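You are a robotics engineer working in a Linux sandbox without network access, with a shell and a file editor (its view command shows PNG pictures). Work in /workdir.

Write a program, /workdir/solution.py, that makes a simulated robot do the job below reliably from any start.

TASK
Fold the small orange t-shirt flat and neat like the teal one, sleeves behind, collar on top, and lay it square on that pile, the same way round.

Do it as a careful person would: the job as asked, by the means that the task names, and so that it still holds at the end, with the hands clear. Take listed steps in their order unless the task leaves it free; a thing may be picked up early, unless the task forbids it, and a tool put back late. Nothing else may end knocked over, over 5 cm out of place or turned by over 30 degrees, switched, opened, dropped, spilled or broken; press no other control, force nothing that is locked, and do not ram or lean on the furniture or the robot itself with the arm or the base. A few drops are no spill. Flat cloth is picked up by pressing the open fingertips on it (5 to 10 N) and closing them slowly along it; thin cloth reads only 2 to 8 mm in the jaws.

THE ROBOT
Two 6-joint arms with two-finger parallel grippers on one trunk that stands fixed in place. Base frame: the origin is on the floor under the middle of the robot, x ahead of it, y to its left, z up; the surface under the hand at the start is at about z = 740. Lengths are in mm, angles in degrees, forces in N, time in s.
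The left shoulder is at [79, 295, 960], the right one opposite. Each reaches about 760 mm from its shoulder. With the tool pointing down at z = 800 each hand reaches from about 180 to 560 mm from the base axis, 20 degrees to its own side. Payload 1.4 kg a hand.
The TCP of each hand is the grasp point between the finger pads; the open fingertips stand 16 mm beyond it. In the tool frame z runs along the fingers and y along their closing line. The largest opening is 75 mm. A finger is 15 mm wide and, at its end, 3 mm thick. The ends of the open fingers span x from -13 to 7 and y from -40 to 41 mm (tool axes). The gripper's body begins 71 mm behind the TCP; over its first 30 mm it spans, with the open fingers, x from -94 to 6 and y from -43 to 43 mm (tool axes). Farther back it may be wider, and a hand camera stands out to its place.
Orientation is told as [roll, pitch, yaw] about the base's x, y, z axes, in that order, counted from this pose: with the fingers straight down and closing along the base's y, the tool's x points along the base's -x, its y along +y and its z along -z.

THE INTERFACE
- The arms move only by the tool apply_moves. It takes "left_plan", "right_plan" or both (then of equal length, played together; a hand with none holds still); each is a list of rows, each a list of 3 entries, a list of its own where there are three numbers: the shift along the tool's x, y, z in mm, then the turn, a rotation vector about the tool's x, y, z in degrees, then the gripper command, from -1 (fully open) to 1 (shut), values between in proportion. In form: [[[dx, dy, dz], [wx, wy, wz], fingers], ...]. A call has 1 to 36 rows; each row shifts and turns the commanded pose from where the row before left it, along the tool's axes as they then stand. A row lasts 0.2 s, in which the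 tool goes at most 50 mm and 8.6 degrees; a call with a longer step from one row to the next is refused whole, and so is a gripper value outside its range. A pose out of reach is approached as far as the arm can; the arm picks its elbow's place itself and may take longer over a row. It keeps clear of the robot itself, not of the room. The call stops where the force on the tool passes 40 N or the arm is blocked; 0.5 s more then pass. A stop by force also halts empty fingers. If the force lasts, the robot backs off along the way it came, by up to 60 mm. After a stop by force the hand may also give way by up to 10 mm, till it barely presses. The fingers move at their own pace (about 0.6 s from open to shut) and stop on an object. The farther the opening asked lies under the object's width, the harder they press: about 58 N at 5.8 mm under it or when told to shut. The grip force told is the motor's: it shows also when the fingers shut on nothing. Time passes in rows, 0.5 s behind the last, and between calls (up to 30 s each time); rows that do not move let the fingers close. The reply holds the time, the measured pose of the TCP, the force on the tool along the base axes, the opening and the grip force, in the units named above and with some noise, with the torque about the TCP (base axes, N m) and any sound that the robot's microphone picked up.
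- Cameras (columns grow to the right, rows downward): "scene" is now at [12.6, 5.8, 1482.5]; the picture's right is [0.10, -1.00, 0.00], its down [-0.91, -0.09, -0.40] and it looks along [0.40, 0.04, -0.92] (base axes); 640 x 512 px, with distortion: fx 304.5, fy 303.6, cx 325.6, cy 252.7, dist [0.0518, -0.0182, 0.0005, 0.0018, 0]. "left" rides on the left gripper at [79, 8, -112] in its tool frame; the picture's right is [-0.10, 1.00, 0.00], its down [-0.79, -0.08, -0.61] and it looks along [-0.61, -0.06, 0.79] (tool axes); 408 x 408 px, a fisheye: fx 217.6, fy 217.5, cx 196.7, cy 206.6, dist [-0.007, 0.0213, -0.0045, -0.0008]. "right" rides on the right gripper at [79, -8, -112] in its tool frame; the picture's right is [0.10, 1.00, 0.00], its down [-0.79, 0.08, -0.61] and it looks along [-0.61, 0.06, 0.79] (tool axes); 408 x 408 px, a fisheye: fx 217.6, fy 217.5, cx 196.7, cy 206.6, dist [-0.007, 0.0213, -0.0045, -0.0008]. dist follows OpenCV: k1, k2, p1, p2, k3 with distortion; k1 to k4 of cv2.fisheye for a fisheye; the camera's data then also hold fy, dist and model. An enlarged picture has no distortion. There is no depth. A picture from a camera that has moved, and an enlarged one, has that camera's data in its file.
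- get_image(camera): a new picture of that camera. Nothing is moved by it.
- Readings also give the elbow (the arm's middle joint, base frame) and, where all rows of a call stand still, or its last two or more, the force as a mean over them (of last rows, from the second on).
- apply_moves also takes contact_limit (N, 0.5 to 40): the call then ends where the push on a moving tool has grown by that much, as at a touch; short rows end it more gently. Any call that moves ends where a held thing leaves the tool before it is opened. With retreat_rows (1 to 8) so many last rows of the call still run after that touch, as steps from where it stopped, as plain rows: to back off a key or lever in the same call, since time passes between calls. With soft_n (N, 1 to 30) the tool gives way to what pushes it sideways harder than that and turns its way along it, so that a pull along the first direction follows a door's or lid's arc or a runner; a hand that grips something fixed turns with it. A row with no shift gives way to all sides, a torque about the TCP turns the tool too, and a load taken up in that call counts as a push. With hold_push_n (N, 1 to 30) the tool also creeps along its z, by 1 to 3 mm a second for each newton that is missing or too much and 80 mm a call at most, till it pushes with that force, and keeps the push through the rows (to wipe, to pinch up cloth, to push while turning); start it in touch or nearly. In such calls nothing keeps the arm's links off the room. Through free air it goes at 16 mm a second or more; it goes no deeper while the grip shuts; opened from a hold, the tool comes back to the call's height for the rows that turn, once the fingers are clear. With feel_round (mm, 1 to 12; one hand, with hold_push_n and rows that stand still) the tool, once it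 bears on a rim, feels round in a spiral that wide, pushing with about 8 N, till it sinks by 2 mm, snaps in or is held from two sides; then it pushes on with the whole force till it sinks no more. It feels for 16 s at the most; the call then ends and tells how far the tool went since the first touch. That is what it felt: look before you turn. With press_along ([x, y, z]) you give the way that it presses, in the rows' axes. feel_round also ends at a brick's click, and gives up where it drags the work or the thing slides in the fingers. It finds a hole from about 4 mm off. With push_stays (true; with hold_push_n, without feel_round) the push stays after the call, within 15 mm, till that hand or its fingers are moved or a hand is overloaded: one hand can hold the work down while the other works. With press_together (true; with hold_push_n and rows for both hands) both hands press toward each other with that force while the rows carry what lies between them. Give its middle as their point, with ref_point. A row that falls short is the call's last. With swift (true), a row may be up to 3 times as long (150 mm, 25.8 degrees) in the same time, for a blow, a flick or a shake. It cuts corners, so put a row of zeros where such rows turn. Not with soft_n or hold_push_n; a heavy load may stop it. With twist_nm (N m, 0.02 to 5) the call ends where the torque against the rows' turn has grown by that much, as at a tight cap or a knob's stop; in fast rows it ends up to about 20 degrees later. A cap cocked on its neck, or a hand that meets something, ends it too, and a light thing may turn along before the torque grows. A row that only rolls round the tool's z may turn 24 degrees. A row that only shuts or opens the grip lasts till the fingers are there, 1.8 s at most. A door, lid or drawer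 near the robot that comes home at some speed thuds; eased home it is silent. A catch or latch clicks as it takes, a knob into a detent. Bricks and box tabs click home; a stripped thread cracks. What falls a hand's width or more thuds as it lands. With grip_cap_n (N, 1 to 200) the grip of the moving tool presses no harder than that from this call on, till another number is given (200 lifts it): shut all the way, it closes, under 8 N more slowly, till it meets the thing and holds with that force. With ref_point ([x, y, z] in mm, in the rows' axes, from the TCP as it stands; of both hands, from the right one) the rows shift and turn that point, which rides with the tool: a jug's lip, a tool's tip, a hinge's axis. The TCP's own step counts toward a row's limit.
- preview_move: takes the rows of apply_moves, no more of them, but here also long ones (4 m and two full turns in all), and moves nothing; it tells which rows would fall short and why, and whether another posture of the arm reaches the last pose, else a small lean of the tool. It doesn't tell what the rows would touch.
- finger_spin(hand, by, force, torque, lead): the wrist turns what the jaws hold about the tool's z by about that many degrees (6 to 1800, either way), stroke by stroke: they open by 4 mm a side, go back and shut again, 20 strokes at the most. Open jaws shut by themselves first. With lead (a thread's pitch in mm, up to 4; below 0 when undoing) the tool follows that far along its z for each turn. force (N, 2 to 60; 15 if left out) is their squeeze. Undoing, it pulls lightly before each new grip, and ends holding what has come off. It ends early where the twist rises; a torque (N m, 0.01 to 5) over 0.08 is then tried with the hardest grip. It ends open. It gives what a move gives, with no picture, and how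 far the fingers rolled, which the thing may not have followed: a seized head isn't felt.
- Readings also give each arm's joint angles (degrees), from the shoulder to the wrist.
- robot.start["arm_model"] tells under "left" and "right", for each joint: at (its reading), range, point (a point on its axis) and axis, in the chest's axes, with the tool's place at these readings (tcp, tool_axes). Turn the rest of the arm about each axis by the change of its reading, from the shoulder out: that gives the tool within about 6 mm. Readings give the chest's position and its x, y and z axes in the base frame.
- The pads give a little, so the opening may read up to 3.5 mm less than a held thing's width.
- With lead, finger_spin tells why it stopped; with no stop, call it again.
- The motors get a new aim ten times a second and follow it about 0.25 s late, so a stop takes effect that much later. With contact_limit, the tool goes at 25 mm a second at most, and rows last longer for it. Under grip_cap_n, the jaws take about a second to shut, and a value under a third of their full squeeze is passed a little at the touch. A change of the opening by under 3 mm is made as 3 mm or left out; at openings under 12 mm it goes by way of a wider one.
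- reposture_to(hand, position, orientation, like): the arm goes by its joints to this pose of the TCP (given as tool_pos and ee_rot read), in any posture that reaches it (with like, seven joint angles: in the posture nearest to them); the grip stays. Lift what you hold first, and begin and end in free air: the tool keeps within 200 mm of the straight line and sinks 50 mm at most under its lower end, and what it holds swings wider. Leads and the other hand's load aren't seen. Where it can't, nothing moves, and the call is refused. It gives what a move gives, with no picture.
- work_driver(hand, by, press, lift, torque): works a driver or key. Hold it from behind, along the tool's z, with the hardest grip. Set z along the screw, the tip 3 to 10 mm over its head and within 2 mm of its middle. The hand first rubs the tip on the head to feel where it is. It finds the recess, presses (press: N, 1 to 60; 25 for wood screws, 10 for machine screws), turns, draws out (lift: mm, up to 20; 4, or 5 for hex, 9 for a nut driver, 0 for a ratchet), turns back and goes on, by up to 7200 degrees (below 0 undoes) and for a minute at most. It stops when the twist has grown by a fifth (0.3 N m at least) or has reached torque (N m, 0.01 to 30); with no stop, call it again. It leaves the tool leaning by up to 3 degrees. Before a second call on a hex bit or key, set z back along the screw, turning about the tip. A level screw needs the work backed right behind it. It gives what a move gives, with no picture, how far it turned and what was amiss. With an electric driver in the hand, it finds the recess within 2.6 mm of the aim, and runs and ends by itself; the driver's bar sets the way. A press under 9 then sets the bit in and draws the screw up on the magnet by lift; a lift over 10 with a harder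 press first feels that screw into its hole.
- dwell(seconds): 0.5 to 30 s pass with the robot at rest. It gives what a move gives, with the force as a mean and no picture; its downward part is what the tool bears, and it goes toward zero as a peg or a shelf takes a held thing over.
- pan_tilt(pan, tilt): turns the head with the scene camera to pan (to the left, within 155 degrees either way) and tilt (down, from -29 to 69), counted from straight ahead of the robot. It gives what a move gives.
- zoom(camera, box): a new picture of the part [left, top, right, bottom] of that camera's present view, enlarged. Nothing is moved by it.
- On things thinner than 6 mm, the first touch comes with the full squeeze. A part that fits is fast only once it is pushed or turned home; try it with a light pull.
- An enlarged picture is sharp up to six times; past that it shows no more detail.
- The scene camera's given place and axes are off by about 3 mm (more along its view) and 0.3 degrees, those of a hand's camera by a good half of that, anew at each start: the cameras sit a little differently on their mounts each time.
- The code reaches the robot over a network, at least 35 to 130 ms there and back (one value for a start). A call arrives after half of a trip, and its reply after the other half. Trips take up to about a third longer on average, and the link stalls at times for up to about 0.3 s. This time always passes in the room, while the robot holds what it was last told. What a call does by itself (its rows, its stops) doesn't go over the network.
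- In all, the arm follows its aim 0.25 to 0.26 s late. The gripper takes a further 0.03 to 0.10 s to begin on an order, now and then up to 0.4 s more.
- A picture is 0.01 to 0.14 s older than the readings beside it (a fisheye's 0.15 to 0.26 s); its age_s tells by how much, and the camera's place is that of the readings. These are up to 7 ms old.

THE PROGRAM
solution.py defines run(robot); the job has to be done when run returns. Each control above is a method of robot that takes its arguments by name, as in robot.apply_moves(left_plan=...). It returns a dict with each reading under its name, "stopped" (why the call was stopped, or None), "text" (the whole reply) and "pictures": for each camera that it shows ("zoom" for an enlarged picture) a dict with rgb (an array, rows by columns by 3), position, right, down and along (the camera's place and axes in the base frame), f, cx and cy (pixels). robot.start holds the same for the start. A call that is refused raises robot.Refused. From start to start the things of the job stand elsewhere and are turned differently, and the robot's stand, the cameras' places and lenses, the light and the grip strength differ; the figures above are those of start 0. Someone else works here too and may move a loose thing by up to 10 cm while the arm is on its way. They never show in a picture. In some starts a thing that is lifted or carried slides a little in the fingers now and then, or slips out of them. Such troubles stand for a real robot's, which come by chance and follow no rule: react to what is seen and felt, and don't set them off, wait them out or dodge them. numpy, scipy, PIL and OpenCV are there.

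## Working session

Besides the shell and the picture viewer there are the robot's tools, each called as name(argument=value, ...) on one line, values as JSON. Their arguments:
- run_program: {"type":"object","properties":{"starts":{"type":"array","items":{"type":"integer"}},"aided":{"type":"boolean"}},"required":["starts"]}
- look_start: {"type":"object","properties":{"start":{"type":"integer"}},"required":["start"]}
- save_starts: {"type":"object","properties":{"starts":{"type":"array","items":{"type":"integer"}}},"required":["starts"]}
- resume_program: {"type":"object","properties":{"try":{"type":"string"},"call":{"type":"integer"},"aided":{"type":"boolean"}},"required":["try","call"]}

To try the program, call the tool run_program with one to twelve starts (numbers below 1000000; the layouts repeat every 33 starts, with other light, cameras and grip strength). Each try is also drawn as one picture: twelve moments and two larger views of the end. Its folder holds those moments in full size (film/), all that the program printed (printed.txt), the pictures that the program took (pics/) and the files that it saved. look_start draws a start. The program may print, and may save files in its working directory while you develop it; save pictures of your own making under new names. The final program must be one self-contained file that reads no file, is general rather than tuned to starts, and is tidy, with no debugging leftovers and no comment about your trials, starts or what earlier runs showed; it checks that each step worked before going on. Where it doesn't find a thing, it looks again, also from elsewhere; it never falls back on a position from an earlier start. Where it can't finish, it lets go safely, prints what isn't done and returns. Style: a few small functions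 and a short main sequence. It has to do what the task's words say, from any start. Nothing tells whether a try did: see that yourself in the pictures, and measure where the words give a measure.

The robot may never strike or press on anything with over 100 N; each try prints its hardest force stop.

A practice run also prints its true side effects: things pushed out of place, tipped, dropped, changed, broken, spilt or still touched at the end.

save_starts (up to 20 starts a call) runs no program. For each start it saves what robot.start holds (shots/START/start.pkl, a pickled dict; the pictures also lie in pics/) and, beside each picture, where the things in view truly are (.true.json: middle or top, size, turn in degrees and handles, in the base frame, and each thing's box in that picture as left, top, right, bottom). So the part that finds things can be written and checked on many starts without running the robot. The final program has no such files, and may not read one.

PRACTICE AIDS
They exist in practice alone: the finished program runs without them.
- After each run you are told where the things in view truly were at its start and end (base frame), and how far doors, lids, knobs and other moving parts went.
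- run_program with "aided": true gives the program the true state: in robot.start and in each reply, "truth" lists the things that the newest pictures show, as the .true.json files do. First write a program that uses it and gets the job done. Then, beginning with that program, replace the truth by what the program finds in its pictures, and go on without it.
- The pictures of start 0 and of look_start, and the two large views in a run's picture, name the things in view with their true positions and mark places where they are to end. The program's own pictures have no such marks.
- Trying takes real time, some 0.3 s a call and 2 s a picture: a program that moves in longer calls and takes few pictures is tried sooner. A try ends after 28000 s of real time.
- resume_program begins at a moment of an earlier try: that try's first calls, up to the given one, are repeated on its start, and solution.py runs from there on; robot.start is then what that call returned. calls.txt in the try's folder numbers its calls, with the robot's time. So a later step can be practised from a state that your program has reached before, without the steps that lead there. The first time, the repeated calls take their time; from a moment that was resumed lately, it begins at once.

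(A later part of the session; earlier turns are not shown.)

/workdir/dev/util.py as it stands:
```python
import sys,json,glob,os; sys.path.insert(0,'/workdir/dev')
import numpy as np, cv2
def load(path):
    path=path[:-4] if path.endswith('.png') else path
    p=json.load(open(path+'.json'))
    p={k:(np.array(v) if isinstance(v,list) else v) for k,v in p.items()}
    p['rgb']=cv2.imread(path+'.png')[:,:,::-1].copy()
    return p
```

```bash
cd /workdir/dev && cat steps.py
```

```text
# ---------------------------------------------------------------- pinching

def by_outline(arms, hand, spot, points):
    """What a hand on the flat shirt lacks to its spot, and the slope of the line between its fingertips."""
    tip, axes = arms.pose(hand)
    error = hand_error(arms.picture(hand), tip, points)
    if error is None:
        return spot - tip, 0.0
    arms.drifts[hand].append(arms.drift - error[0][:2])
    return spot - tip - error[0], (error[1] @ axes)[2, 1]


def by_edge(arms, hand, spot, outward, reach):
    """What a hand lacks along its closing line for the cloth to reach so far toward its outer finger."""
    tip, axes = arms.pose(hand)
    line = axes[:, 1] * np.sign(axes[:, 1] @ outward[hand])
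    seen = cloth_end(arms.picture(hand), tip, line)
    return line * ((spot - tip) @ line if seen is None else np.clip(seen - reach, -12, 12)), 0.0


def pinch(arms, poses, height, firm, guide):
    """Sets the open fingertips level on the cloth, as the guide corrects them, and pinches it up.

    Gives each hand's offset from its pose, or None if a hand holds nothing."""
    if not arms.approach(poses, OPENING, height + 15):
        return None
    aims = {h: (2 * p - arms.pose(h)[0], arms.aim[h][1]) for h, (p, _) in poses.items()}
    for last in (False, False, True):
        arms.move({h: [(np.append(p[:2], arms.aim[h][0][2]), axes)] for h, (p, axes) in aims.items()})
        arms.press(list(aims), firm)
        errors, aims = {h: guide(arms, h, poses[h][0]) for h in aims}, {}
        for hand, (miss, slope) in errors.items():
            tip, axes = arms.aim[hand]
            if not last and (np.linalg.norm(miss[:2]) > 3.5 or abs(slope) > 0.022):
                levelled = [turn(np.cross(UP, axes[:, 1]), np.degrees(slope) * share) @ axes for share in (1, 0.7, 0.4, 0)]
                aims[hand] = (tip + miss, cheapest(hand, poses[hand][0] + miss + height * UP, enumerate(levelled)))
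        if not aims:
            break
        arms.lift(aims, height)
    offsets = {h: (arms.pose(h)[0] - p) * [1, 1, 0] for h, (p, _) in poses.items()}
    for hand in HANDS:
        arms.grip([hand], 0)
        if not arms.holding([hand]):
            break
    else:
        arms.lift(HANDS, 14)
    if arms.holding():
        return offsets
    arms.grip(HANDS, OPENING)


def progress(arms, paths):
    """Index of the point of the paths at which the hands stand."""
    return int(np.argmin([np.linalg.norm(p - arms.pose("left")[0]) for p, _ in paths["left"]]))


def follow(arms, paths, step=45.0):
    """Takes the pinched cloth along the paths, going on after a stop; False if it slipped from a hand."""
    if not arms.move(paths, step) and arms.reply["stopped"] and arms.holding(least=0.6):
        arms.move({h: path[progress(arms, paths):] for h, path in paths.items()}, step)
    return arms.holding(least=0.6)


# ---------------------------------------------------------------- folding

def half_width(s):
    """Half the width of the folded strip; it tapers, since the collar end spreads when it is turned over."""
    return np.interp(s, [0, LENGTH], [85, 81])


def slide(arms, frame, goal, spots, points, spread, low):
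    """Presses both hands on the shirt and slides it from one frame to the other, keeping its outline beyond low."""
    swing, middle = wrap(goal.angle - frame.angle), np.mean(spots, 0)
    start, end = frame.at(*middle), goal.at(*middle)
    shares = np.linspace(0, 1, int(max(abs(swing) / 7, np.linalg.norm(end - start) / 25, 2)) + 2)
    centres = [start + t * (end - start) for t in shares]
    for t, centre in zip(shares[1:], centres[1:]):
        centre[:2] = np.maximum(centre[:2], low - ((points - start[:2]) @ turn(UP, swing * t)[:2, :2].T).min(0))
    paths = {}
    for hand, spot in zip(HANDS, spots):
        arm = frame.at(*spot) - start
        tips = [c + turn(UP, swing * t) @ (arm + spread * min(4 * t, 1) * normed(arm)) for c, t in zip(centres, shares)]
        yaw = min(heading(tips[len(tips) // 2] - SHOULDER[hand]) + swing / 2, 0) - swing
        paths[hand] = [(p, lean(hand, p, tool(yaw + swing * t))) for p, t in zip(tips, shares)]
    if arms.approach({h: path[0] for h, path in paths.items()}, 0, 35):
        arms.press(HANDS, 0.8)
        for i in range(1, len(shares), 4):
            arms.move({h: [(np.append(p[:2], arms.aim[h][0][2]), axes) for p, axes in paths[h][i:i + 4]] for h in HANDS})
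            if i + 4 < len(shares):
                arms.bear(HANDS, 0.8)
        lag = {h: (arms.aim[h][0] - arms.pose(h)[0]) * [1, 1, 0] for h in HANDS}
        arms.shift(lag, step=20)
        arms.shift({h: 30 * UP - lag[h] for h in HANDS}, step=20)
    arms.leave()


def survey(arms, model):
    """The frame and outline of the orange shirt, which must have the shape of the model."""
    points = find(arms, "orange", 3 if np.ptp(model[:, 1]) > 250 else 7)
    frame, gap = fit(model, points, range(0, 360, 30) if np.ptp(model[:, 1]) > 450 else range(-15, 136, 30))
    if gap > 13:
        raise Trouble("the shirt does not lie as it should for the next fold")
    return frame, points


def bring(arms, model, goal, spots, spread, low):
    """Slides the shirt till it lies at the goal, with the hands at these spots of it; gives its frame and outline."""
    for attempt in range(5):
        frame, points = survey(arms, model)
        swing = wrap(goal.angle - frame.angle)
        off = max(abs(swing) / 7, np.linalg.norm(frame.at(LENGTH / 2, 0) - goal.at(LENGTH / 2, 0)) / 30)
        if off < (1 if attempt < 3 else 1.7):
            return frame, points
        across = 140 * unit(90 - swing / 2 - frame.angle)[:2]
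        slide(arms, frame, goal, spots or [(245, 0) + across, (245, 0) - across], points, spread, low)
    raise Trouble("the shirt could not be slid into place")


def lay_over(arms, paths, wipes, about=None, mend=None):
    """Takes the pinched cloth along the paths and wipes it off the fingers; after an early slip lays it back.

    mend, if given, corrects the last stretch of the paths."""
    held = follow(arms, {h: path[:-4] if mend else path for h, path in paths.items()})
    if held and mend:
        follow(arms, mend({h: path[-5:] for h, path in paths.items()}))
    reached = progress(arms, paths)
    over = held or reached > len(paths["left"]) / 2
    if not held:
        arms.move({h: path[reached:] if over else path[reached::-1] for h, path in paths.items()})
    arms.grip(HANDS, 14 if over else OPENING)
    if over:
        arms.draw(wipes, 15, about)
        arms.draw(dict.fromkeys(HANDS, 35 * UP), 20, about)
        arms.grip(HANDS, 75)
    return over


def fold_side(arms, frame, points, side, attempt):
    """Folds one side over with its sleeve, a hand at the cuff and a hand at the hem."""
    local = frame.local(points)
    seam = side * edge(local, 1, side, 15, 90)(14)
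    hem = edge(local, 0, -1, *sorted((side * 110, side * 155)))(side * 150)
    depth = np.max(side * local[:, 1]) - 5
    cuff = local[side * local[:, 1] > depth, 0]
    spots = {"left": ((cuff.min() + cuff.max()) / 2, depth), "right": (hem + 14, seam - 4)}
    poses, paths = {}, {}
    for hand, (s, v) in spots.items():
        line = half_width(s) + 6 if side > 0 else 2 * half_width(s) - edge(local, 1, 1, 20, 400)(s)
        start = frame.at(s, side * (v - OPENING / 2))
        end = frame.at(s, side * (2 * (line + 7) - v + OPENING), 18 if side < 0 and hand == "left" else 14)
        tips = [start + (end - start) * (1 - np.cos(a)) / 2 + UP * (0.7 * (v - OPENING - line) * np.sin(a) + 8 * (0 < a < 2))
                for a in np.linspace(0, np.pi, 13)]
        axes = max((tool(frame.angle + a) for a in (0, 180)),
                   key=lambda o: min(margin(hand, start, o) - 7, *(margin(hand, p, o) for p in tips)))
        poses[hand], *paths[hand] = [(p + 3 * axes[:, 0], axes) for p in tips]
    offsets = pinch(arms, poses, 16, 1.1 + 0.12 * attempt, partial(by_outline, points=points))
    if offsets is None:
        return False
    paths = {h: [(p + offsets[h], lean(h, p + offsets[h], axes, frame.s)) for p, axes in paths[h]] for h in HANDS}
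    return lay_over(arms, paths, {"left": -side * CUFF * frame.v - DIP * UP, "right": -side * 25 * frame.v}, frame.s)


def onto_hem(arms, frame, paths):
    """The rest of the paths, turned and shifted to lay the collar evenly on the hem half as that now lies."""
    points = find(arms, "orange", 8)
    hem = edge(frame.local(points), 0, -1, -45, 45)
    swing = np.clip(-np.degrees(np.arctan(hem[1])), -20, 20)
    lower = Frame(frame.at(hem(0), 0), frame.angle + swing)
    local, spin = lower.local(points), turn(UP, swing)
    middle = np.mean([edge(local, 1, side, 10, 40)(25) for side in (1, -1)])
    now, end = (np.mean([path[i][0] for path in paths.values()], 0) for i in (0, -1))
    slack = np.clip(2 * (local[:, 0].max() - HEM_HALF), -12, 25)
    goal = lower.at(lower.local(now)[0] + (end - now) @ frame.s - slack, np.clip(middle - 5, -25, 25), end[2] - TABLE)
    return {h: [(goal + spin @ (p - end), spin @ axes) for p, axes in path[1:]] for h, path in paths.items()}


def fold_collar(arms, frame, points, attempt):
    """Takes the strip by its shoulders and folds the collar half over onto the hem half.

    On the way it swings to the left, so that the sleeve hanging under it comes down inside the packet."""
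    local = frame.local(points)
    line = (edge(local, 0, -1, -70, 70)(0) + LENGTH - 20) / 2
    poses, paths, wipes, outward = {}, {}, {}, {}
    for hand, side in SIDE.items():
        out = unit(side * 50)[:2]
        inner = np.array([LENGTH - 23, edge(local, 1, side, 330, 410)(415)]) - out * (OPENING + 1)
        start, end = frame.at(*inner + out * OPENING / 2), frame.at(2 * line - inner[0] + 22, inner[1] + side * 8, 26)
        path = []
        for t in np.linspace(0, 1, 21):
            p = start + (end - start) * (1 - np.cos(np.pi * t)) / 2 + UP * 0.8 * (inner[0] - line) * np.sin(np.pi * t)
            p = p + frame.v * np.interp(t, [0, 0.45, 0.7, 1], [0, 35, 35, 0])
            yaw = frame.angle - side * np.interp(t, [0, 0.5, 1], [40, 90, 110])
            towards = frame.angle - side * np.interp(t, [0, 0.4], [40, 90])
            axes = turn(unit(towards - 90), 34) @ tool(yaw)
            axes = lean(hand, p, axes, None if t else axes[:, 1])
            path.append((p + 3 * axes[:, 0], axes))
        (tip, axes), *paths[hand] = path
        poses[hand] = (tip - 9 * frame.s + side * 3 * frame.v, axes)
        wipes[hand], outward[hand] = -40 * unit(frame.angle - side * 28), unit(frame.angle + side * 50)
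    if pinch(arms, poses, 22, 0.9, partial(by_edge, outward=outward, reach=16 + 2 * attempt)) is None:
        return False
    return lay_over(arms, paths, wipes, mend=partial(onto_hem, arms, frame))


def fold(arms, name, how, **place):
    """Brings the shirt into place and makes a fold; looks and tries again where the cloth was not taken."""
    for attempt in range(4):
        done = how(arms, *bring(arms, **place), attempt=attempt)
        arms.leave()
        if done:
            return
    raise Trouble(f"the {name} is not folded over")


def fold_shirt(arms):
    """Folds both sides onto the back and then the collar half onto the hem half, clear of the pile."""
    clear = find(arms, "teal", 36)[:, 1].max() + 30
    y, half = max(-155, clear + 20), half_width(LENGTH / 2)
    fold(arms, "first side", partial(fold_side, side=1),
         model=pattern(), goal=Frame((495, y), 90), spots=None, spread=4, low=(-np.inf, clear))
    fold(arms, "second side", partial(fold_side, side=-1),
         model=pattern(v_high=half), goal=Frame((323, y), 90), spots=[(340, 30), (70, 30)], spread=0, low=(-np.inf, clear))
    fold(arms, "collar half", fold_collar,
         model=pattern(-half, half), goal=Frame((226, 10), -2), spots=[(380, 0), (50, 0)], spread=2, low=(215, clear))


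# ---------------------------------------------------------------- stacking

def rectangle(points, near=0.0):
    """Frame at the middle of a folded shirt, its s pointing roughly along the heading near, and its size."""
    frame = Frame(points.mean(0), near + (cv2.minAreaRect(points.astype(np.float32))[2] - near + 45) % 90 - 45)
    left, right = (edge(frame.local(points), 1, side, -65, 75) for side in (1, -1))
    frame = Frame(frame.at(0, (left(0) + right(0)) / 2), frame.angle + np.degrees(np.arctan((left[1] + right[1]) / 2)))
    local = frame.local(points)
    return Frame(frame.at((local[:, 0].max() + local[:, 0].min()) / 2, 0), frame.angle), np.ptp(local, axis=0)


def push_pose(tip, yaw):
    """Pose of the right hand with the flat side of its fingers to a thing behind that heading, their tips leading."""
    options = [(abs(a + 10) + 3 * abs(b), tool(yaw, a, b)) for a in range(-25, 21, 5) for b in range(-24, 25, 3)]
    return tip, cheapest("right", tip, options)


def push(arms, pile, goal):
    """Pushes the pile toward the goal, with both open fingers at the foot of one of its long sides."""
    most = abs(goal.origin[1] - pile.origin[1]) / 3
    swing = np.clip(goal.angle - pile.angle, -most, most)
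    along, aside = Frame(pile.origin, pile.angle + swing / 2).local(goal.origin)
    way = np.sign(aside if abs(aside) > 15 else -400 - pile.origin[1])
    along += 0.5 * way * swing - 5
    ahead = max(abs(aside), abs(aside) / 2 + (abs(along) > 30) * min(abs(along), 60), 1)
    across = -way * np.clip(1.3 * along, -0.6 * ahead, 0.6 * ahead)
    spot = np.clip(-(across * 95 + 95 ** 2 * np.radians(swing)) / ahead, -60, 60)
    midway, path = Frame(pile.origin, pile.angle + 90 * way + swing / 2), []
    for t, gap, z in [(0, 46, 13), (0, 20, 13)] + [(t, 0, 8) for t in np.linspace(0, 1, 7)] + [(1, 35, 22)]:
        frame = Frame(midway.at(t * ahead, t * across), pile.angle + 90 * way + t * swing)
        path.append(push_pose(frame.at(-91 - gap, spot, z), frame.angle + 180))
    opening = 11 / max(11 / 75, *(abs(axes[2, 1]) for _, axes in path))
    path = [(tip + UP * abs(axes[2, 1]) * opening / 4, axes) for tip, axes in path]
    if arms.approach({"right": path[0]}, opening, 25) and arms.move({"right": path[:2]}, step=10):
        sag = UP * np.clip((arms.aim["right"][0] - arms.pose("right")[0])[2], -12, 8)
        if arms.move({"right": [(path[2][0] + sag, path[2][1])]}, step=6):
            arms.move({"right": [(tip + sag, axes) for tip, axes in path[3:-1]]}, step=22)
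        arms.draw({"right": path[-1][0] - path[-2][0]}, 15)
    arms.leave(["right"], 150)


def spare(pile):
    """How far a pile lies inside the region where both hands can lay a shirt on it, clear of the packet."""
    stretch = np.linalg.norm((pile.at(95, 72) - SHOULDER["left"])[:2])
    twist = pile.angle - heading(pile.at(-125, -72) - SHOULDER["right"])
    return min(700 - stretch, 3 * (40 - twist), pile.origin[0] - 365, -105 - max(pile.at(s, 95)[1] for s in (-115, 115)))


def workplace(pile, pushes):
    """The place within that region to which the pile is pushed most easily, or None if it lies there."""
    def effort(work):
        along, aside = Frame(pile.origin, (pile.angle + work.angle) / 2).local(work.origin)
        swing, room = abs(work.angle - pile.angle), spare(work)
        hard = 20 * max(0, swing - abs(aside) / 4) + 10 * max(0, abs(along) - abs(aside) / 3)
        return abs(aside) + 4 * abs(along) + 2 * swing + hard + 15 * max(0, 22 - room) + 100 * max(0, 8 - room)

    if spare(pile) < -4 * pushes:
        places = product(range(360, 541, 10), range(-340, -199, 10), range(-16, 21, 4))
        return min((Frame((x, y), angle) for x, y, angle in places), key=effort)


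def way_home(home, pile, pushes):
    """Where to push the pile so that it lies at home again, as nearly as the wrist can turn, or None if it does."""
    if np.linalg.norm(pile.origin - home.origin) > 22 + 3 * pushes or abs(pile.angle - home.angle) > 19 + pushes:
        most = max(home.angle - 14, 43 + heading(home.origin - SHOULDER["right"]))
        return Frame(home.origin, min(home.angle + 0.2 * (pile.angle - home.angle), most))


def move_pile(arms, colour, height, goal):
    """Pushes the pile, topped by the shirt of that colour, till goal asks for no more; gives that shirt's frame and size."""
    near = 0
    for pushes in range(7):
        frame, size = rectangle(find(arms, colour, height), near)
        place = goal(frame, pushes)
        if place is None:
            return frame, size
        push(arms, frame, place)
        near = place.angle
    raise Trouble("the pile could not be pushed into place")


def corner_pose(hand, tip, angle, inward):
    """Pose of a hand on a corner of the packet's fold: closing across the fold, leaning away from the other hand."""
    options = [(abs(a) + b + c, turn(unit(angle - 90), b) @ tool(angle - SIDE[hand] * (90 - c), inward + a))
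               for a, b, c in product(range(-12, 13, 3), range(0, 31, 5), (0, 10, 20))]
    axes = cheapest(hand, tip, options)
    return tip + 3 * axes[:, 0], axes


def squared(arms, pile, hands):
    """The frame between the hands, shifted to centre the front of the trailing packet and turned to centre its tail."""
    try:
        local = pile.local(find(arms, "orange", 60))
        off = (edge(local, 1, 1, -100, 20) + edge(local, 1, -1, -100, 20)) / 2 - 3
    except Trouble:
        return hands
    return Frame(hands.at(0, np.clip(-1.15 * off(40), -25, 25)), hands.angle + np.clip(0.35 * off(-85), -8, 8))


def carry(arms, points, pile, length, attempt):
    """Takes the packet by the corners of its fold and draws it up onto the pile, its collar end trailing."""
    box, size = rectangle(points)
    if size[0] > length + 50:
        raise Trouble("the shirt is not folded in half")
    local = box.local(points)
    crease = edge(local, 0, 1, -70, 70)
    left, right = edge(local, 1, 1, 30, 95)(95) - 22, edge(local, 1, -1, 30, 95)(95) + 15
    spots = {h: box.at(crease(v) - 15, v) for h, v in zip(HANDS, (left, right))}
    start = Frame((spots["left"] + spots["right"]) / 2, heading(spots["left"] - spots["right"]) - 90)
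    end, span, high = Frame(pile.at(length / 2 - 14, 0), pile.angle), (left - right) / 2 + 3, 105

    def through(frame, way, leans=(48, 18)):
        return follow(arms, {h: [corner_pose(h, frame.at(s, v + SIDE[h] * span, z), frame.angle, inward) for s, v, z in way]
                             for h, inward in zip(HANDS, leans)}, 20)

    poses = {h: corner_pose(h, spots[h], box.angle, inward) for h, inward in zip(HANDS, (38, 25))}
    if pinch(arms, poses, 26, 0.95, partial(by_edge, outward=dict.fromkeys(HANDS, box.s), reach=13 + 3 * attempt)) is None:
        return False
    s, v = end.local(start.at(-83, 0))
    up = [(-15, 0, 55), (-45, 0, 95), (-83, 0, high)]
    behind = [(min(s, 22 - length), min(v, span + 105), high), (min(s, -length), 0, high)]
    onto = [(-160, 0, high), (-100, 0, high), (-42, 0, high), (-25, 0, 80)]
    laid = through(start, up, (38, 25)) and through(end, behind) and through(end, onto)
    if laid:
        end = squared(arms, pile, end)
        laid = through(end, [(-8, 0, 78), (0, 0, 66), (2, 0, 58)])
    if not laid:
        arms.draw({h: 70 * end.s + UP * (TABLE + 60 - arms.aim[h][0][2]) for h in HANDS}, 20)
    for hand in HANDS:
        arms.lift([hand], 8)
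        arms.grip([hand], 28)
        arms.draw({hand: SIDE[hand] * 35 * end.v + 5 * end.s + 20 * UP}, 12)
    return laid


def check(arms, pile, size):
    """Measures the laid shirt against the one under it and tells what is amiss."""
    points = find(arms, "orange", 54)
    local, own = pile.local(points), rectangle(points, pile.angle)[1]
    off = np.abs([local.min(0) + size / 2, local.max(0) - size / 2, own - size]).max()
    if off > 25:
        print(f"Not done: the shirt is on the pile, but its size or an edge is {off:.0f} mm off")


def stack(arms):
    """Pushes the pile into reach of both hands, lays the packet on it and pushes the pile back to where it was."""
    top = ("teal", 36)
    home = rectangle(find(arms, *top))[0]
    try:
        for attempt in range(4):
            pile, size = move_pile(arms, *top, workplace)
            laid = carry(arms, find(arms, "orange", 14), pile, size[0], attempt)
            arms.leave(height=170)
            if laid:
                top = ("orange", 54)
                return check(arms, pile, size)
        raise Trouble("the folded shirt is not on the pile")
    finally:
        move_pile(arms, *top, partial(way_home, home))


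def run(robot):
    arms = Arms(robot)
    try:
        robot.pan_tilt(pan=-5, tilt=62)
        arms.leave(height=220)
        fold_shirt(arms)
        stack(arms)
    except (Trouble, robot.Refused) as trouble:
        print("Not done:", trouble)
        with suppress(robot.Refused):
            arms.grip(HANDS, OPENING)
            arms.leave()
```

View /workdir/dev/o1.png

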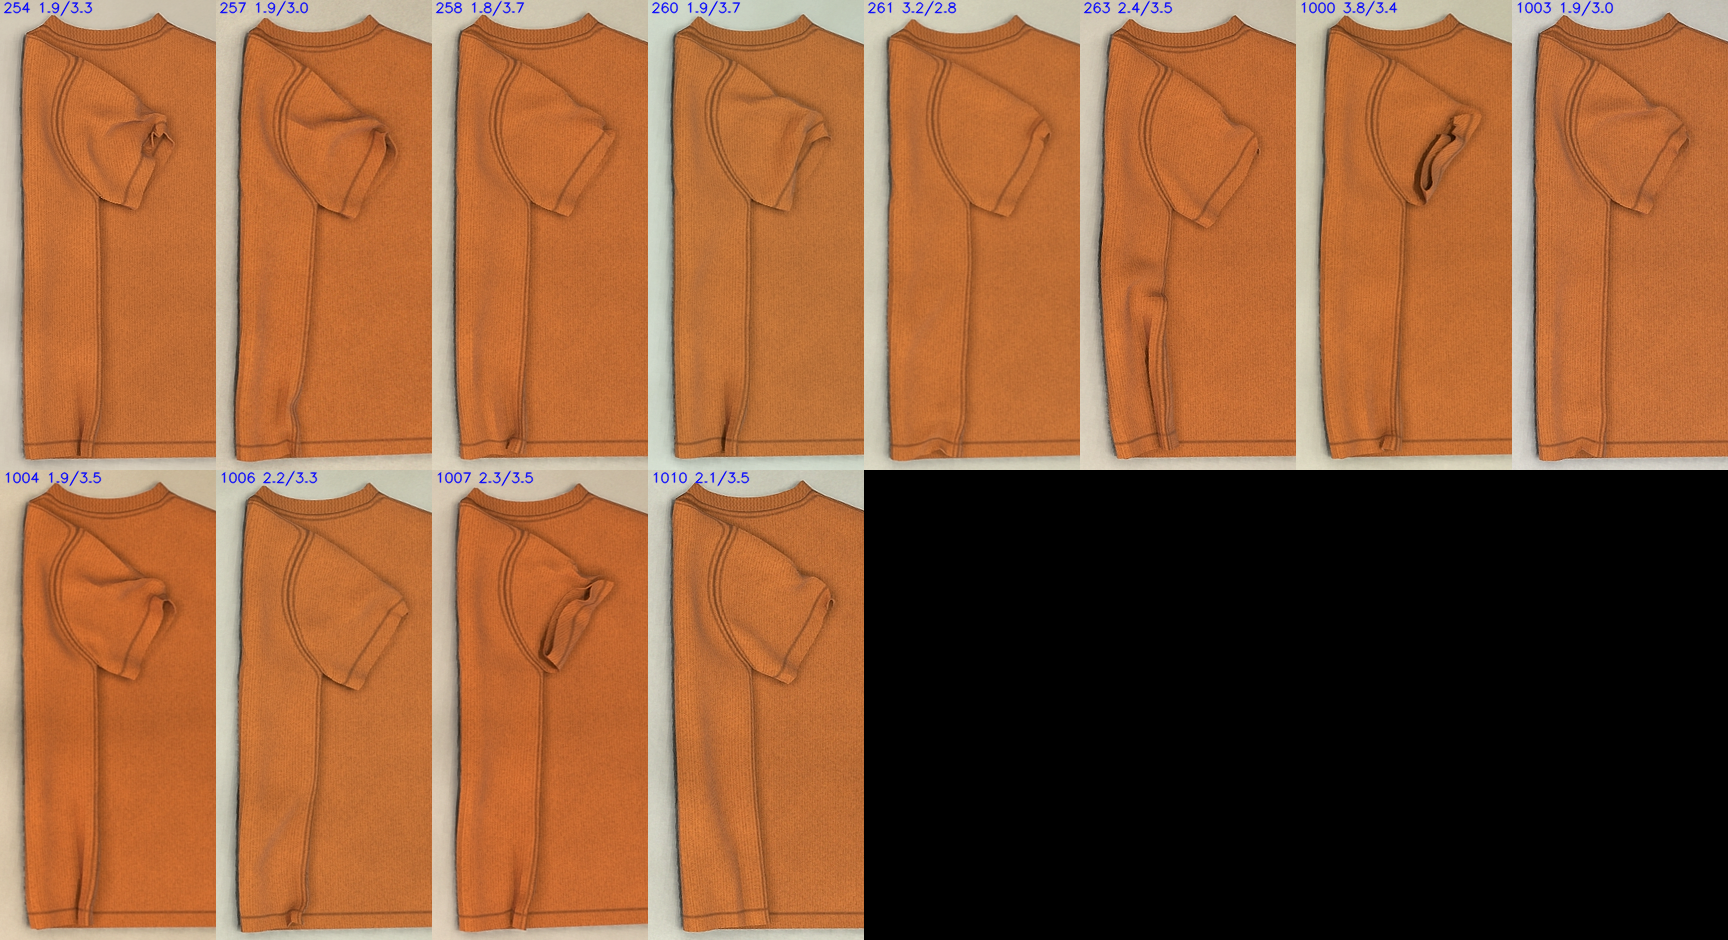

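View /workdir/dev/o2.png

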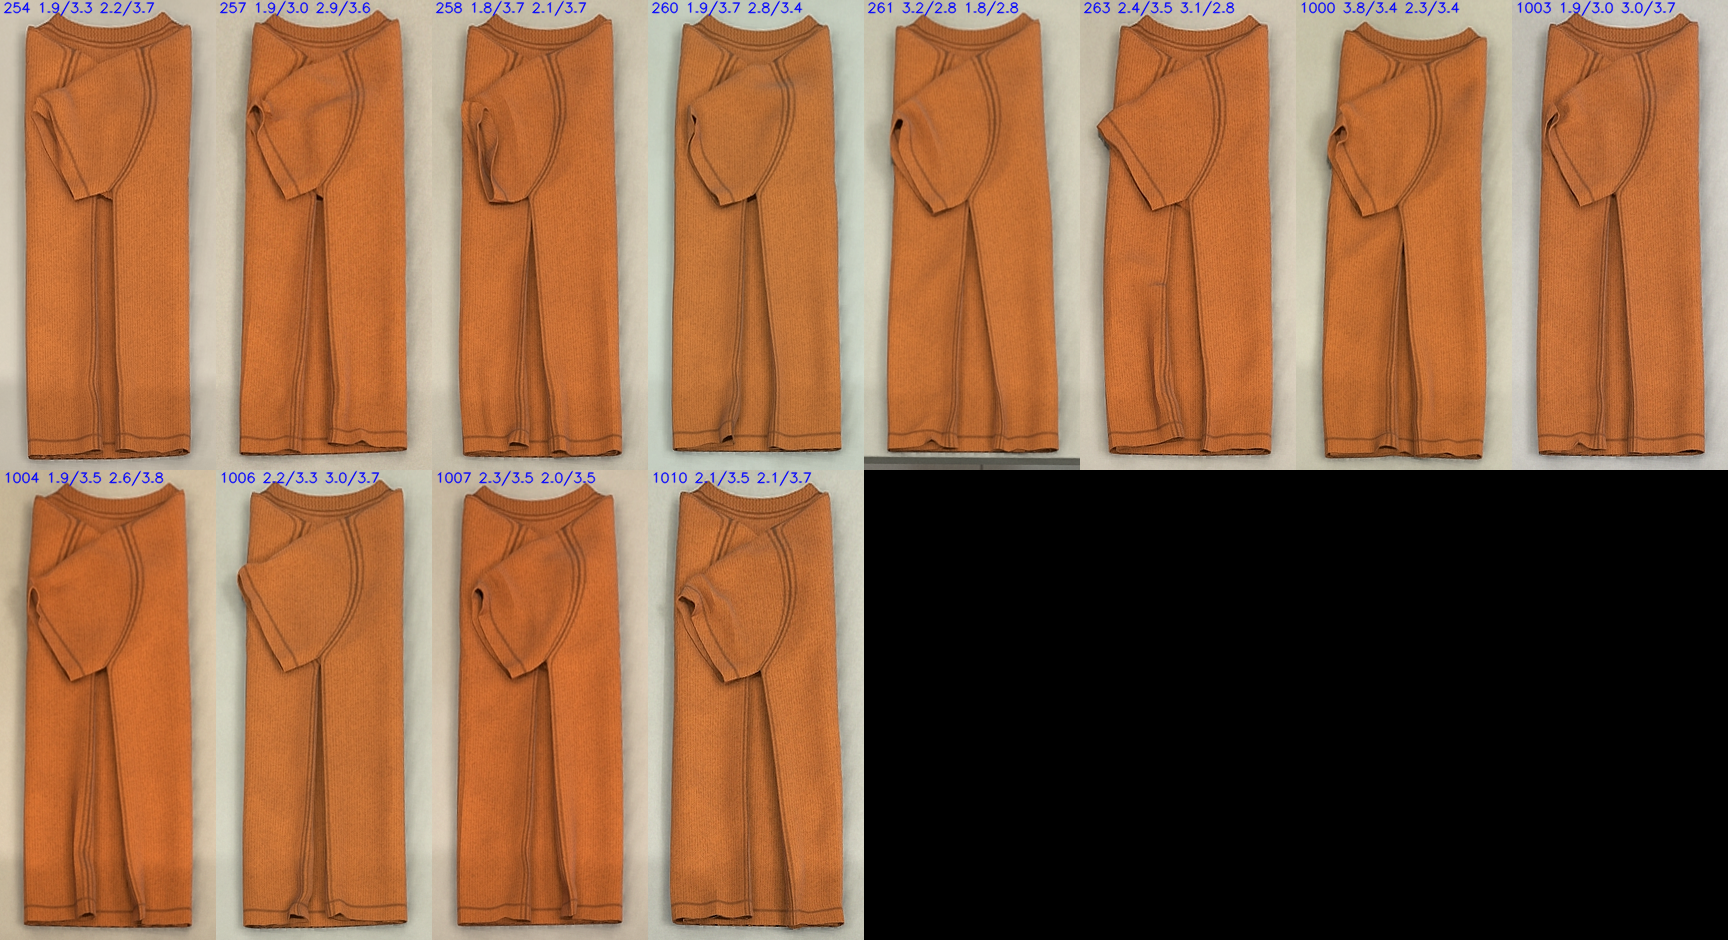

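```bash
cd /workdir/dev && grep -H "STOP " ../runs/078_*/log.txt | head; grep -H -i "margin\|reach" ../runs/078_*/log.txt | head -20; cat first.py; cat strips.py
```

```text
../runs/078_start1000/log.txt:  stopped: None ["left hand out of reach, approached as far as the arm can: row 6 (row 6: the arm would meet the robot's body; short by 7.0 mm and 1.0 degrees)"]
../runs/078_start1003/log.txt:  stopped: None ["left hand out of reach, approached as far as the arm can: row 6 (row 6: the arm would meet the robot's body; short by 13.0 mm and 2.0 degrees)"]
../runs/078_start1003/log.txt:  stopped: None ["left hand out of reach, approached as far as the arm can: row 1 (row 1: the arm would meet the robot's body; short by 17.0 mm and 0.0 degrees)"]
../runs/078_start1004/log.txt:  stopped: None ["left hand out of reach, approached as far as the arm can: row 5 (row 5: the arm would meet the robot's body; short by 6.0 mm and 1.0 degrees)"]
../runs/078_start1004/log.txt:  stopped: None ["left hand out of reach, approached as far as the arm can: row 1 (row 1: the arm would meet the robot's body; short by 12.0 mm and 0.0 degrees)"]
../runs/078_start1006/log.txt:  stopped: None ["left hand out of reach, approached as far as the arm can: row 6 (row 6: the arm would meet the robot's body; short by 7.0 mm and 0.0 degrees)"]
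../runs/078_start1007/log.txt:  stopped: None ["left hand out of reach, approached as far as the arm can: row 6 (row 6: the arm would meet the robot's body; short by 8.0 mm and 1.0 degrees)"]
../runs/078_start1010/log.txt:  stopped: None ["left hand out of reach, approached as far as the arm can: row 5 (row 5: the arm would meet the robot's body; short by 6.0 mm and 1.0 degrees)"]
../runs/078_start254/log.txt:  stopped: None ["left hand out of reach, approached as far as the arm can: row 5 (row 5: the arm would meet the robot's body; short by 7.0 mm and 1.0 degrees)"]
../runs/078_start254/log.txt:  stopped: None ["left hand out of reach, approached as far as the arm can: row 1 (row 1: the arm would meet the robot's body; short by 13.0 mm and 0.0 degrees)"]
../runs/078_start257/log.txt:  stopped: None ["left hand out of reach, approached as far as the arm can: row 6 (row 6: the arm would meet the robot's body; short by 5.0 mm and 1.0 degrees)"]
../runs/078_start258/log.txt:  stopped: None ["left hand out of reach, approached as far as the arm can: row 6 (row 6: the arm would meet the robot's body; short by 14.0 mm and 2.0 degrees)"]
../runs/078_start258/log.txt:  stopped: None ["left hand out of reach, approached as far as the arm can: row 1 (row 1: the arm would meet the robot's body; short by 12.0 mm and 0.0 degrees)"]
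../runs/078_start260/log.txt:  stopped: None ["left hand out of reach, approached as far as the arm can: row 6 (row 6: the arm would meet the robot's body; short by 10.0 mm and 1.0 degrees)"]
../runs/078_start261/log.txt:  stopped: None ["left hand out of reach, approached as far as the arm can: row 5 (row 5: the arm would meet the robot's body; short by 4.0 mm and 1.0 degrees)"]
../runs/078_start263/log.txt:  stopped: None ["left hand out of reach, approached as far as the arm can: row 6 (row 6: the arm would meet the robot's body; short by 7.0 mm and 1.0 degrees)"]
# usage: first.py out runs : the shirt after the first fold
from util import *
from core import *
import re
out=sys.argv[1]; ims=[]
for run in sys.argv[2].split(','):
  for d in sorted(glob.glob(f'/workdir/runs/{run}_start*'),key=lambda d:int(d.split('start')[-1])):
    last=None
    for f in sorted(glob.glob(d+'/pics/*_zoom.png')):
        p=load(f); o=outline(p,'orange',(450,50),400,4,3.0)
        if o is None: continue
        e=np.ptp(o,axis=0)
        if 300<e[0]<400 and e[1]>400: last=(p,o); break
    if last is None: continue
    p,o=last; F,_=fit(pattern(v_high=83),o,[90])
    s,v=np.meshgrid(np.linspace(460,-10,470),np.linspace(108,-108,216),indexing='ij')
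    P=F.origin+s[...,None]*F.s+v[...,None]*F.v+7*UP
    uv=project(p,P).astype(np.float32)
    im=cv2.remap(p['rgb'],uv[...,0],uv[...,1],cv2.INTER_CUBIC)[...,::-1].astype(float)
    im=(im*(200/np.percentile(im,90))).clip(0,255).astype(np.uint8)
    try: w=re.findall(r"lifted \[.*?w([\d.]+) .*?w([\d.]+)",open(d+'/log.txt').read())[:1]
    except: w=[]
    cv2.putText(im,d.split('start')[-1]+" "+" ".join("/".join(x) for x in w),(3,12),0,0.45,(255,0,0),1,cv2.LINE_AA); ims.append(im)
while len(ims)%8: ims.append(np.zeros_like(ims[0]))
cv2.imwrite(f'/workdir/dev/{out}.png',np.vstack([np.hstack(ims[i:i+8]) for i in range(0,len(ims),8)]))
# usage: strips.py out runs : the strip before the collar fold
from util import *
from core import *
import re
out=sys.argv[1]; ims=[]
for run in sys.argv[2].split(','):
  for d in sorted(glob.glob(f'/workdir/runs/{run}_start*'),key=lambda d:int(d.split('start')[-1])):
    last=None
    for f in sorted(glob.glob(d+'/pics/*_zoom.png')):
        p=load(f); o=outline(p,'orange',(450,0),330,8,3.0)
        if o is None: continue
        e=np.ptp(o,axis=0)
        if e[0]>400 and e[1]<260: last=(p,o); break
    if last is None: continue
    p,o=last; F,_=fit(pattern(-83,83),o,[0])
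    s,v=np.meshgrid(np.linspace(460,-10,470),np.linspace(108,-108,216),indexing='ij')
    P=F.origin+s[...,None]*F.s+v[...,None]*F.v+7*UP
    uv=project(p,P).astype(np.float32)
    im=cv2.remap(p['rgb'],uv[...,0],uv[...,1],cv2.INTER_CUBIC)[...,::-1].astype(float)
    im=(im*(200/np.percentile(im,90))).clip(0,255).astype(np.uint8)
    try: w=re.findall(r"lifted \[.*?w([\d.]+) .*?w([\d.]+)",open(d+'/log.txt').read())[:2]
    except: w=[]
    cv2.putText(im,d.split('start')[-1]+" "+" ".join("/".join(x) for x in w),(3,12),0,0.45,(255,0,0),1,cv2.LINE_AA); ims.append(im)
while len(ims)%8: ims.append(np.zeros_like(ims[0]))
cv2.imwrite(f'/workdir/dev/{out}.png',np.vstack([np.hstack(ims[i:i+8]) for i in range(0,len(ims),8)]))
```

```bash
cd /workdir/dev && cat ../runs/078_start1003/log.txt | cut -c1-220; python3 first.py o1 076,077; python3 strips.py o2 076,077
```

```text
{}
drawn t=2/0 | l [255 105 997] e[ 0  1 -1] F[ 0  1 -1] w75.1 | r [ 359 -162  958] e[-1 -1 -2] F[-1 -1 -1] w75.1
frame [662. -58.] 159.1 gap 1.2 v+ [165. 166.] v- [-165. -165.] ext [  -0. -258.] [449. 259.]
drawn t=23/0 | l [575 210 832] e[-1  1 -8] F[ 5 -1  0] w0.0 | r [412 -32 834] e[-1 -4 -6] F[2 1 0] w0.0
frame [ 503. -155.] 92.8 gap 2.6 v+ [166. 163.] v- [-164. -163.] ext [   2. -256.] [449. 254.]
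pressed {'left': [-5.0, -5.0, 1.0]} t=36/0 | l [255 169 739] e[ 2 -1 11] F[-3  0 13] w32.9 | r [ 358 -149  742] e[ 3  1 15] F[-1 -1  8] w32.9
pressed {'right': [3.0, -2.0, -0.0]} t=36/0 | l [255 169 739] e[ 2 -1 11] F[-3  0 13] w32.9 | r [ 358 -149  742] e[ 3  1 15] F[-1 -1  8] w32.9
pressed {'left': [-2.0, 0.0, 0.0]} t=39/0 | l [250 164 739] e[ 3 -1 11] F[-2 -1 13] w32.9 | r [ 358 -149  742] e[ 3  1 15] F[-1  0  8] w32.9
lifted [0. 0.] t=45/0 | l [247 167 751] e[ 0  2 -3] F[ 1 -2 -2] w1.9 | r [ 353 -153  750] e[-1 -3 -7] F[ 1  0 -1] w3.0
over t=48/0 | l [506 176 757] e[-2 -1  3] F[-2  0  1] w1.9 | r [ 435 -146  757] e[0 0 3] F[-1 -1  0] w3.0
drawn t=51/0 | l [597 179 759] e[ 1 -2  5] F[-5  1  0] w14.1 | r [ 460 -143  757] e[-1  1  3] F[-3 -2  0] w14.1
drawn t=52/0 | l [592 181 777] e[ -5  -1 -12] F[ 4 -1 -1] w14.1 | r [ 456 -145  782] e[-5 -1 -7] F[-1  0  0] w14.1
drawn t=54/0 | l [595 181 831] e[-2 -1 -9] F[ 2 -1 -1] w75.1 | r [ 458 -145  833] e[-2 -1 -7] F[-1  0 -1] w74.7
frame [ 482. -162.] 91.9 gap 1.8 v+ [82. 83.] v- [-165. -164.] ext [  -2. -257.] [447.  84.]
drawn t=72/0 | l [292 187 836] e[-1  2 -4] F[-1 -1  0] w0.0 | r [289 -86 834] e[-4 -1 -6] F[ 0 -1 -1] w0.0
frame [ 323. -156.] 91.0 gap 1.6 v+ [84. 83.] v- [-166. -164.] ext [  -1. -258.] [448.  85.]
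pressed {'left': [1.0, -3.0, 1.7]} t=85/0 | l [559 179 744] e[ 8  0 23] F[1 2 7] w32.9 | r [ 470 -138  743] e[ 3  5 20] F[-2 -1  7] w32.9
pressed {'right': [6.0, -1.0, -3.0]} t=85/0 | l [559 179 744] e[ 8  0 23] F[1 2 7] w32.9 | r [ 470 -138  743] e[ 3  5 20] F[-2 -1  7] w32.9
pressed {'left': [0.0, -0.0, 0.8]} t=90/0 | l [559 177 744] e[ 6  1 24] F[-2  2  7] w32.9 | r [ 476 -140  742] e[ 4  3 22] F[-3  0  8] w32.9
pressed {'right': [-3.0, -0.0, 0.3]} t=90/0 | l [559 177 744] e[ 6  1 24] F[-2  2  7] w32.9 | r [ 476 -140  742] e[ 4  3 22] F[-3  0  8] w32.9
lifted [-1.6 -2.5] t=96/0 | l [549 179 750] e[-4  2 -8] F[ 0  0 -1] w3.0 | r [ 468 -145  746] e[ -5  -2 -10] F[ 0  0 -2] w3.7
over t=99/0 | l [285 170 762] e[ 5 -2  4] F[0 0 1] w3.0 | r [ 387 -140  755] e[2 1 1] F[1 2 1] w3.7
  stopped: None ["left hand out of reach, approached as far as the arm can: row 6 (row 6: the arm would meet the robot's body; short by 13.0 mm and 2.0 degrees)"]
  at t=101/0 | l [206 170 758] e[0 0 0] F[2 1 0] w13.7 | r [ 361 -142  751] e[0 0 0] F[ 2  1 -2] w13.7
drawn t=101/0 | l [206 170 758] e[0 0 0] F[2 1 0] w13.7 | r [ 361 -142  751] e[0 0 0] F[ 2  1 -2] w13.7
  stopped: None ["left hand out of reach, approached as far as the arm can: row 1 (row 1: the arm would meet the robot's body; short by 17.0 mm and 0.0 degrees)"]
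  at t=102/0 | l [207 170 759] e[0 0 0] F[1 0 0] w13.7 | r [ 357 -144  765] e[0 0 0] F[ 0  0 -1] w13.7
drawn t=102/0 | l [207 170 759] e[0 0 0] F[1 0 0] w13.7 | r [ 357 -144  765] e[0 0 0] F[ 0  0 -1] w13.7
drawn t=104/0 | l [205 175 836] e[-2  5 -4] F[ 0  0 -1] w75.1 | r [ 357 -143  841] e[0 1 1] F[ 1  0 -1] w75.1
frame [ 336. -158.] 90.4 gap 3.2 v+ [84. 81.] v- [-84. -80.] ext [  1. -84.] [445.  84.]
drawn t=128/0 | l [609  -3 832] e[ 1  0 -8] F[ 0  0 -1] w0.0 | r [274   4 833] e[ 0 -4 -7] F[ 0  1 -1] w0.0
frame [230.   2.] 0.2 gap 3.5 v+ [84. 80.] v- [-84. -79.] ext [  2. -84.] [445.  84.]
drawn t=133/0
```

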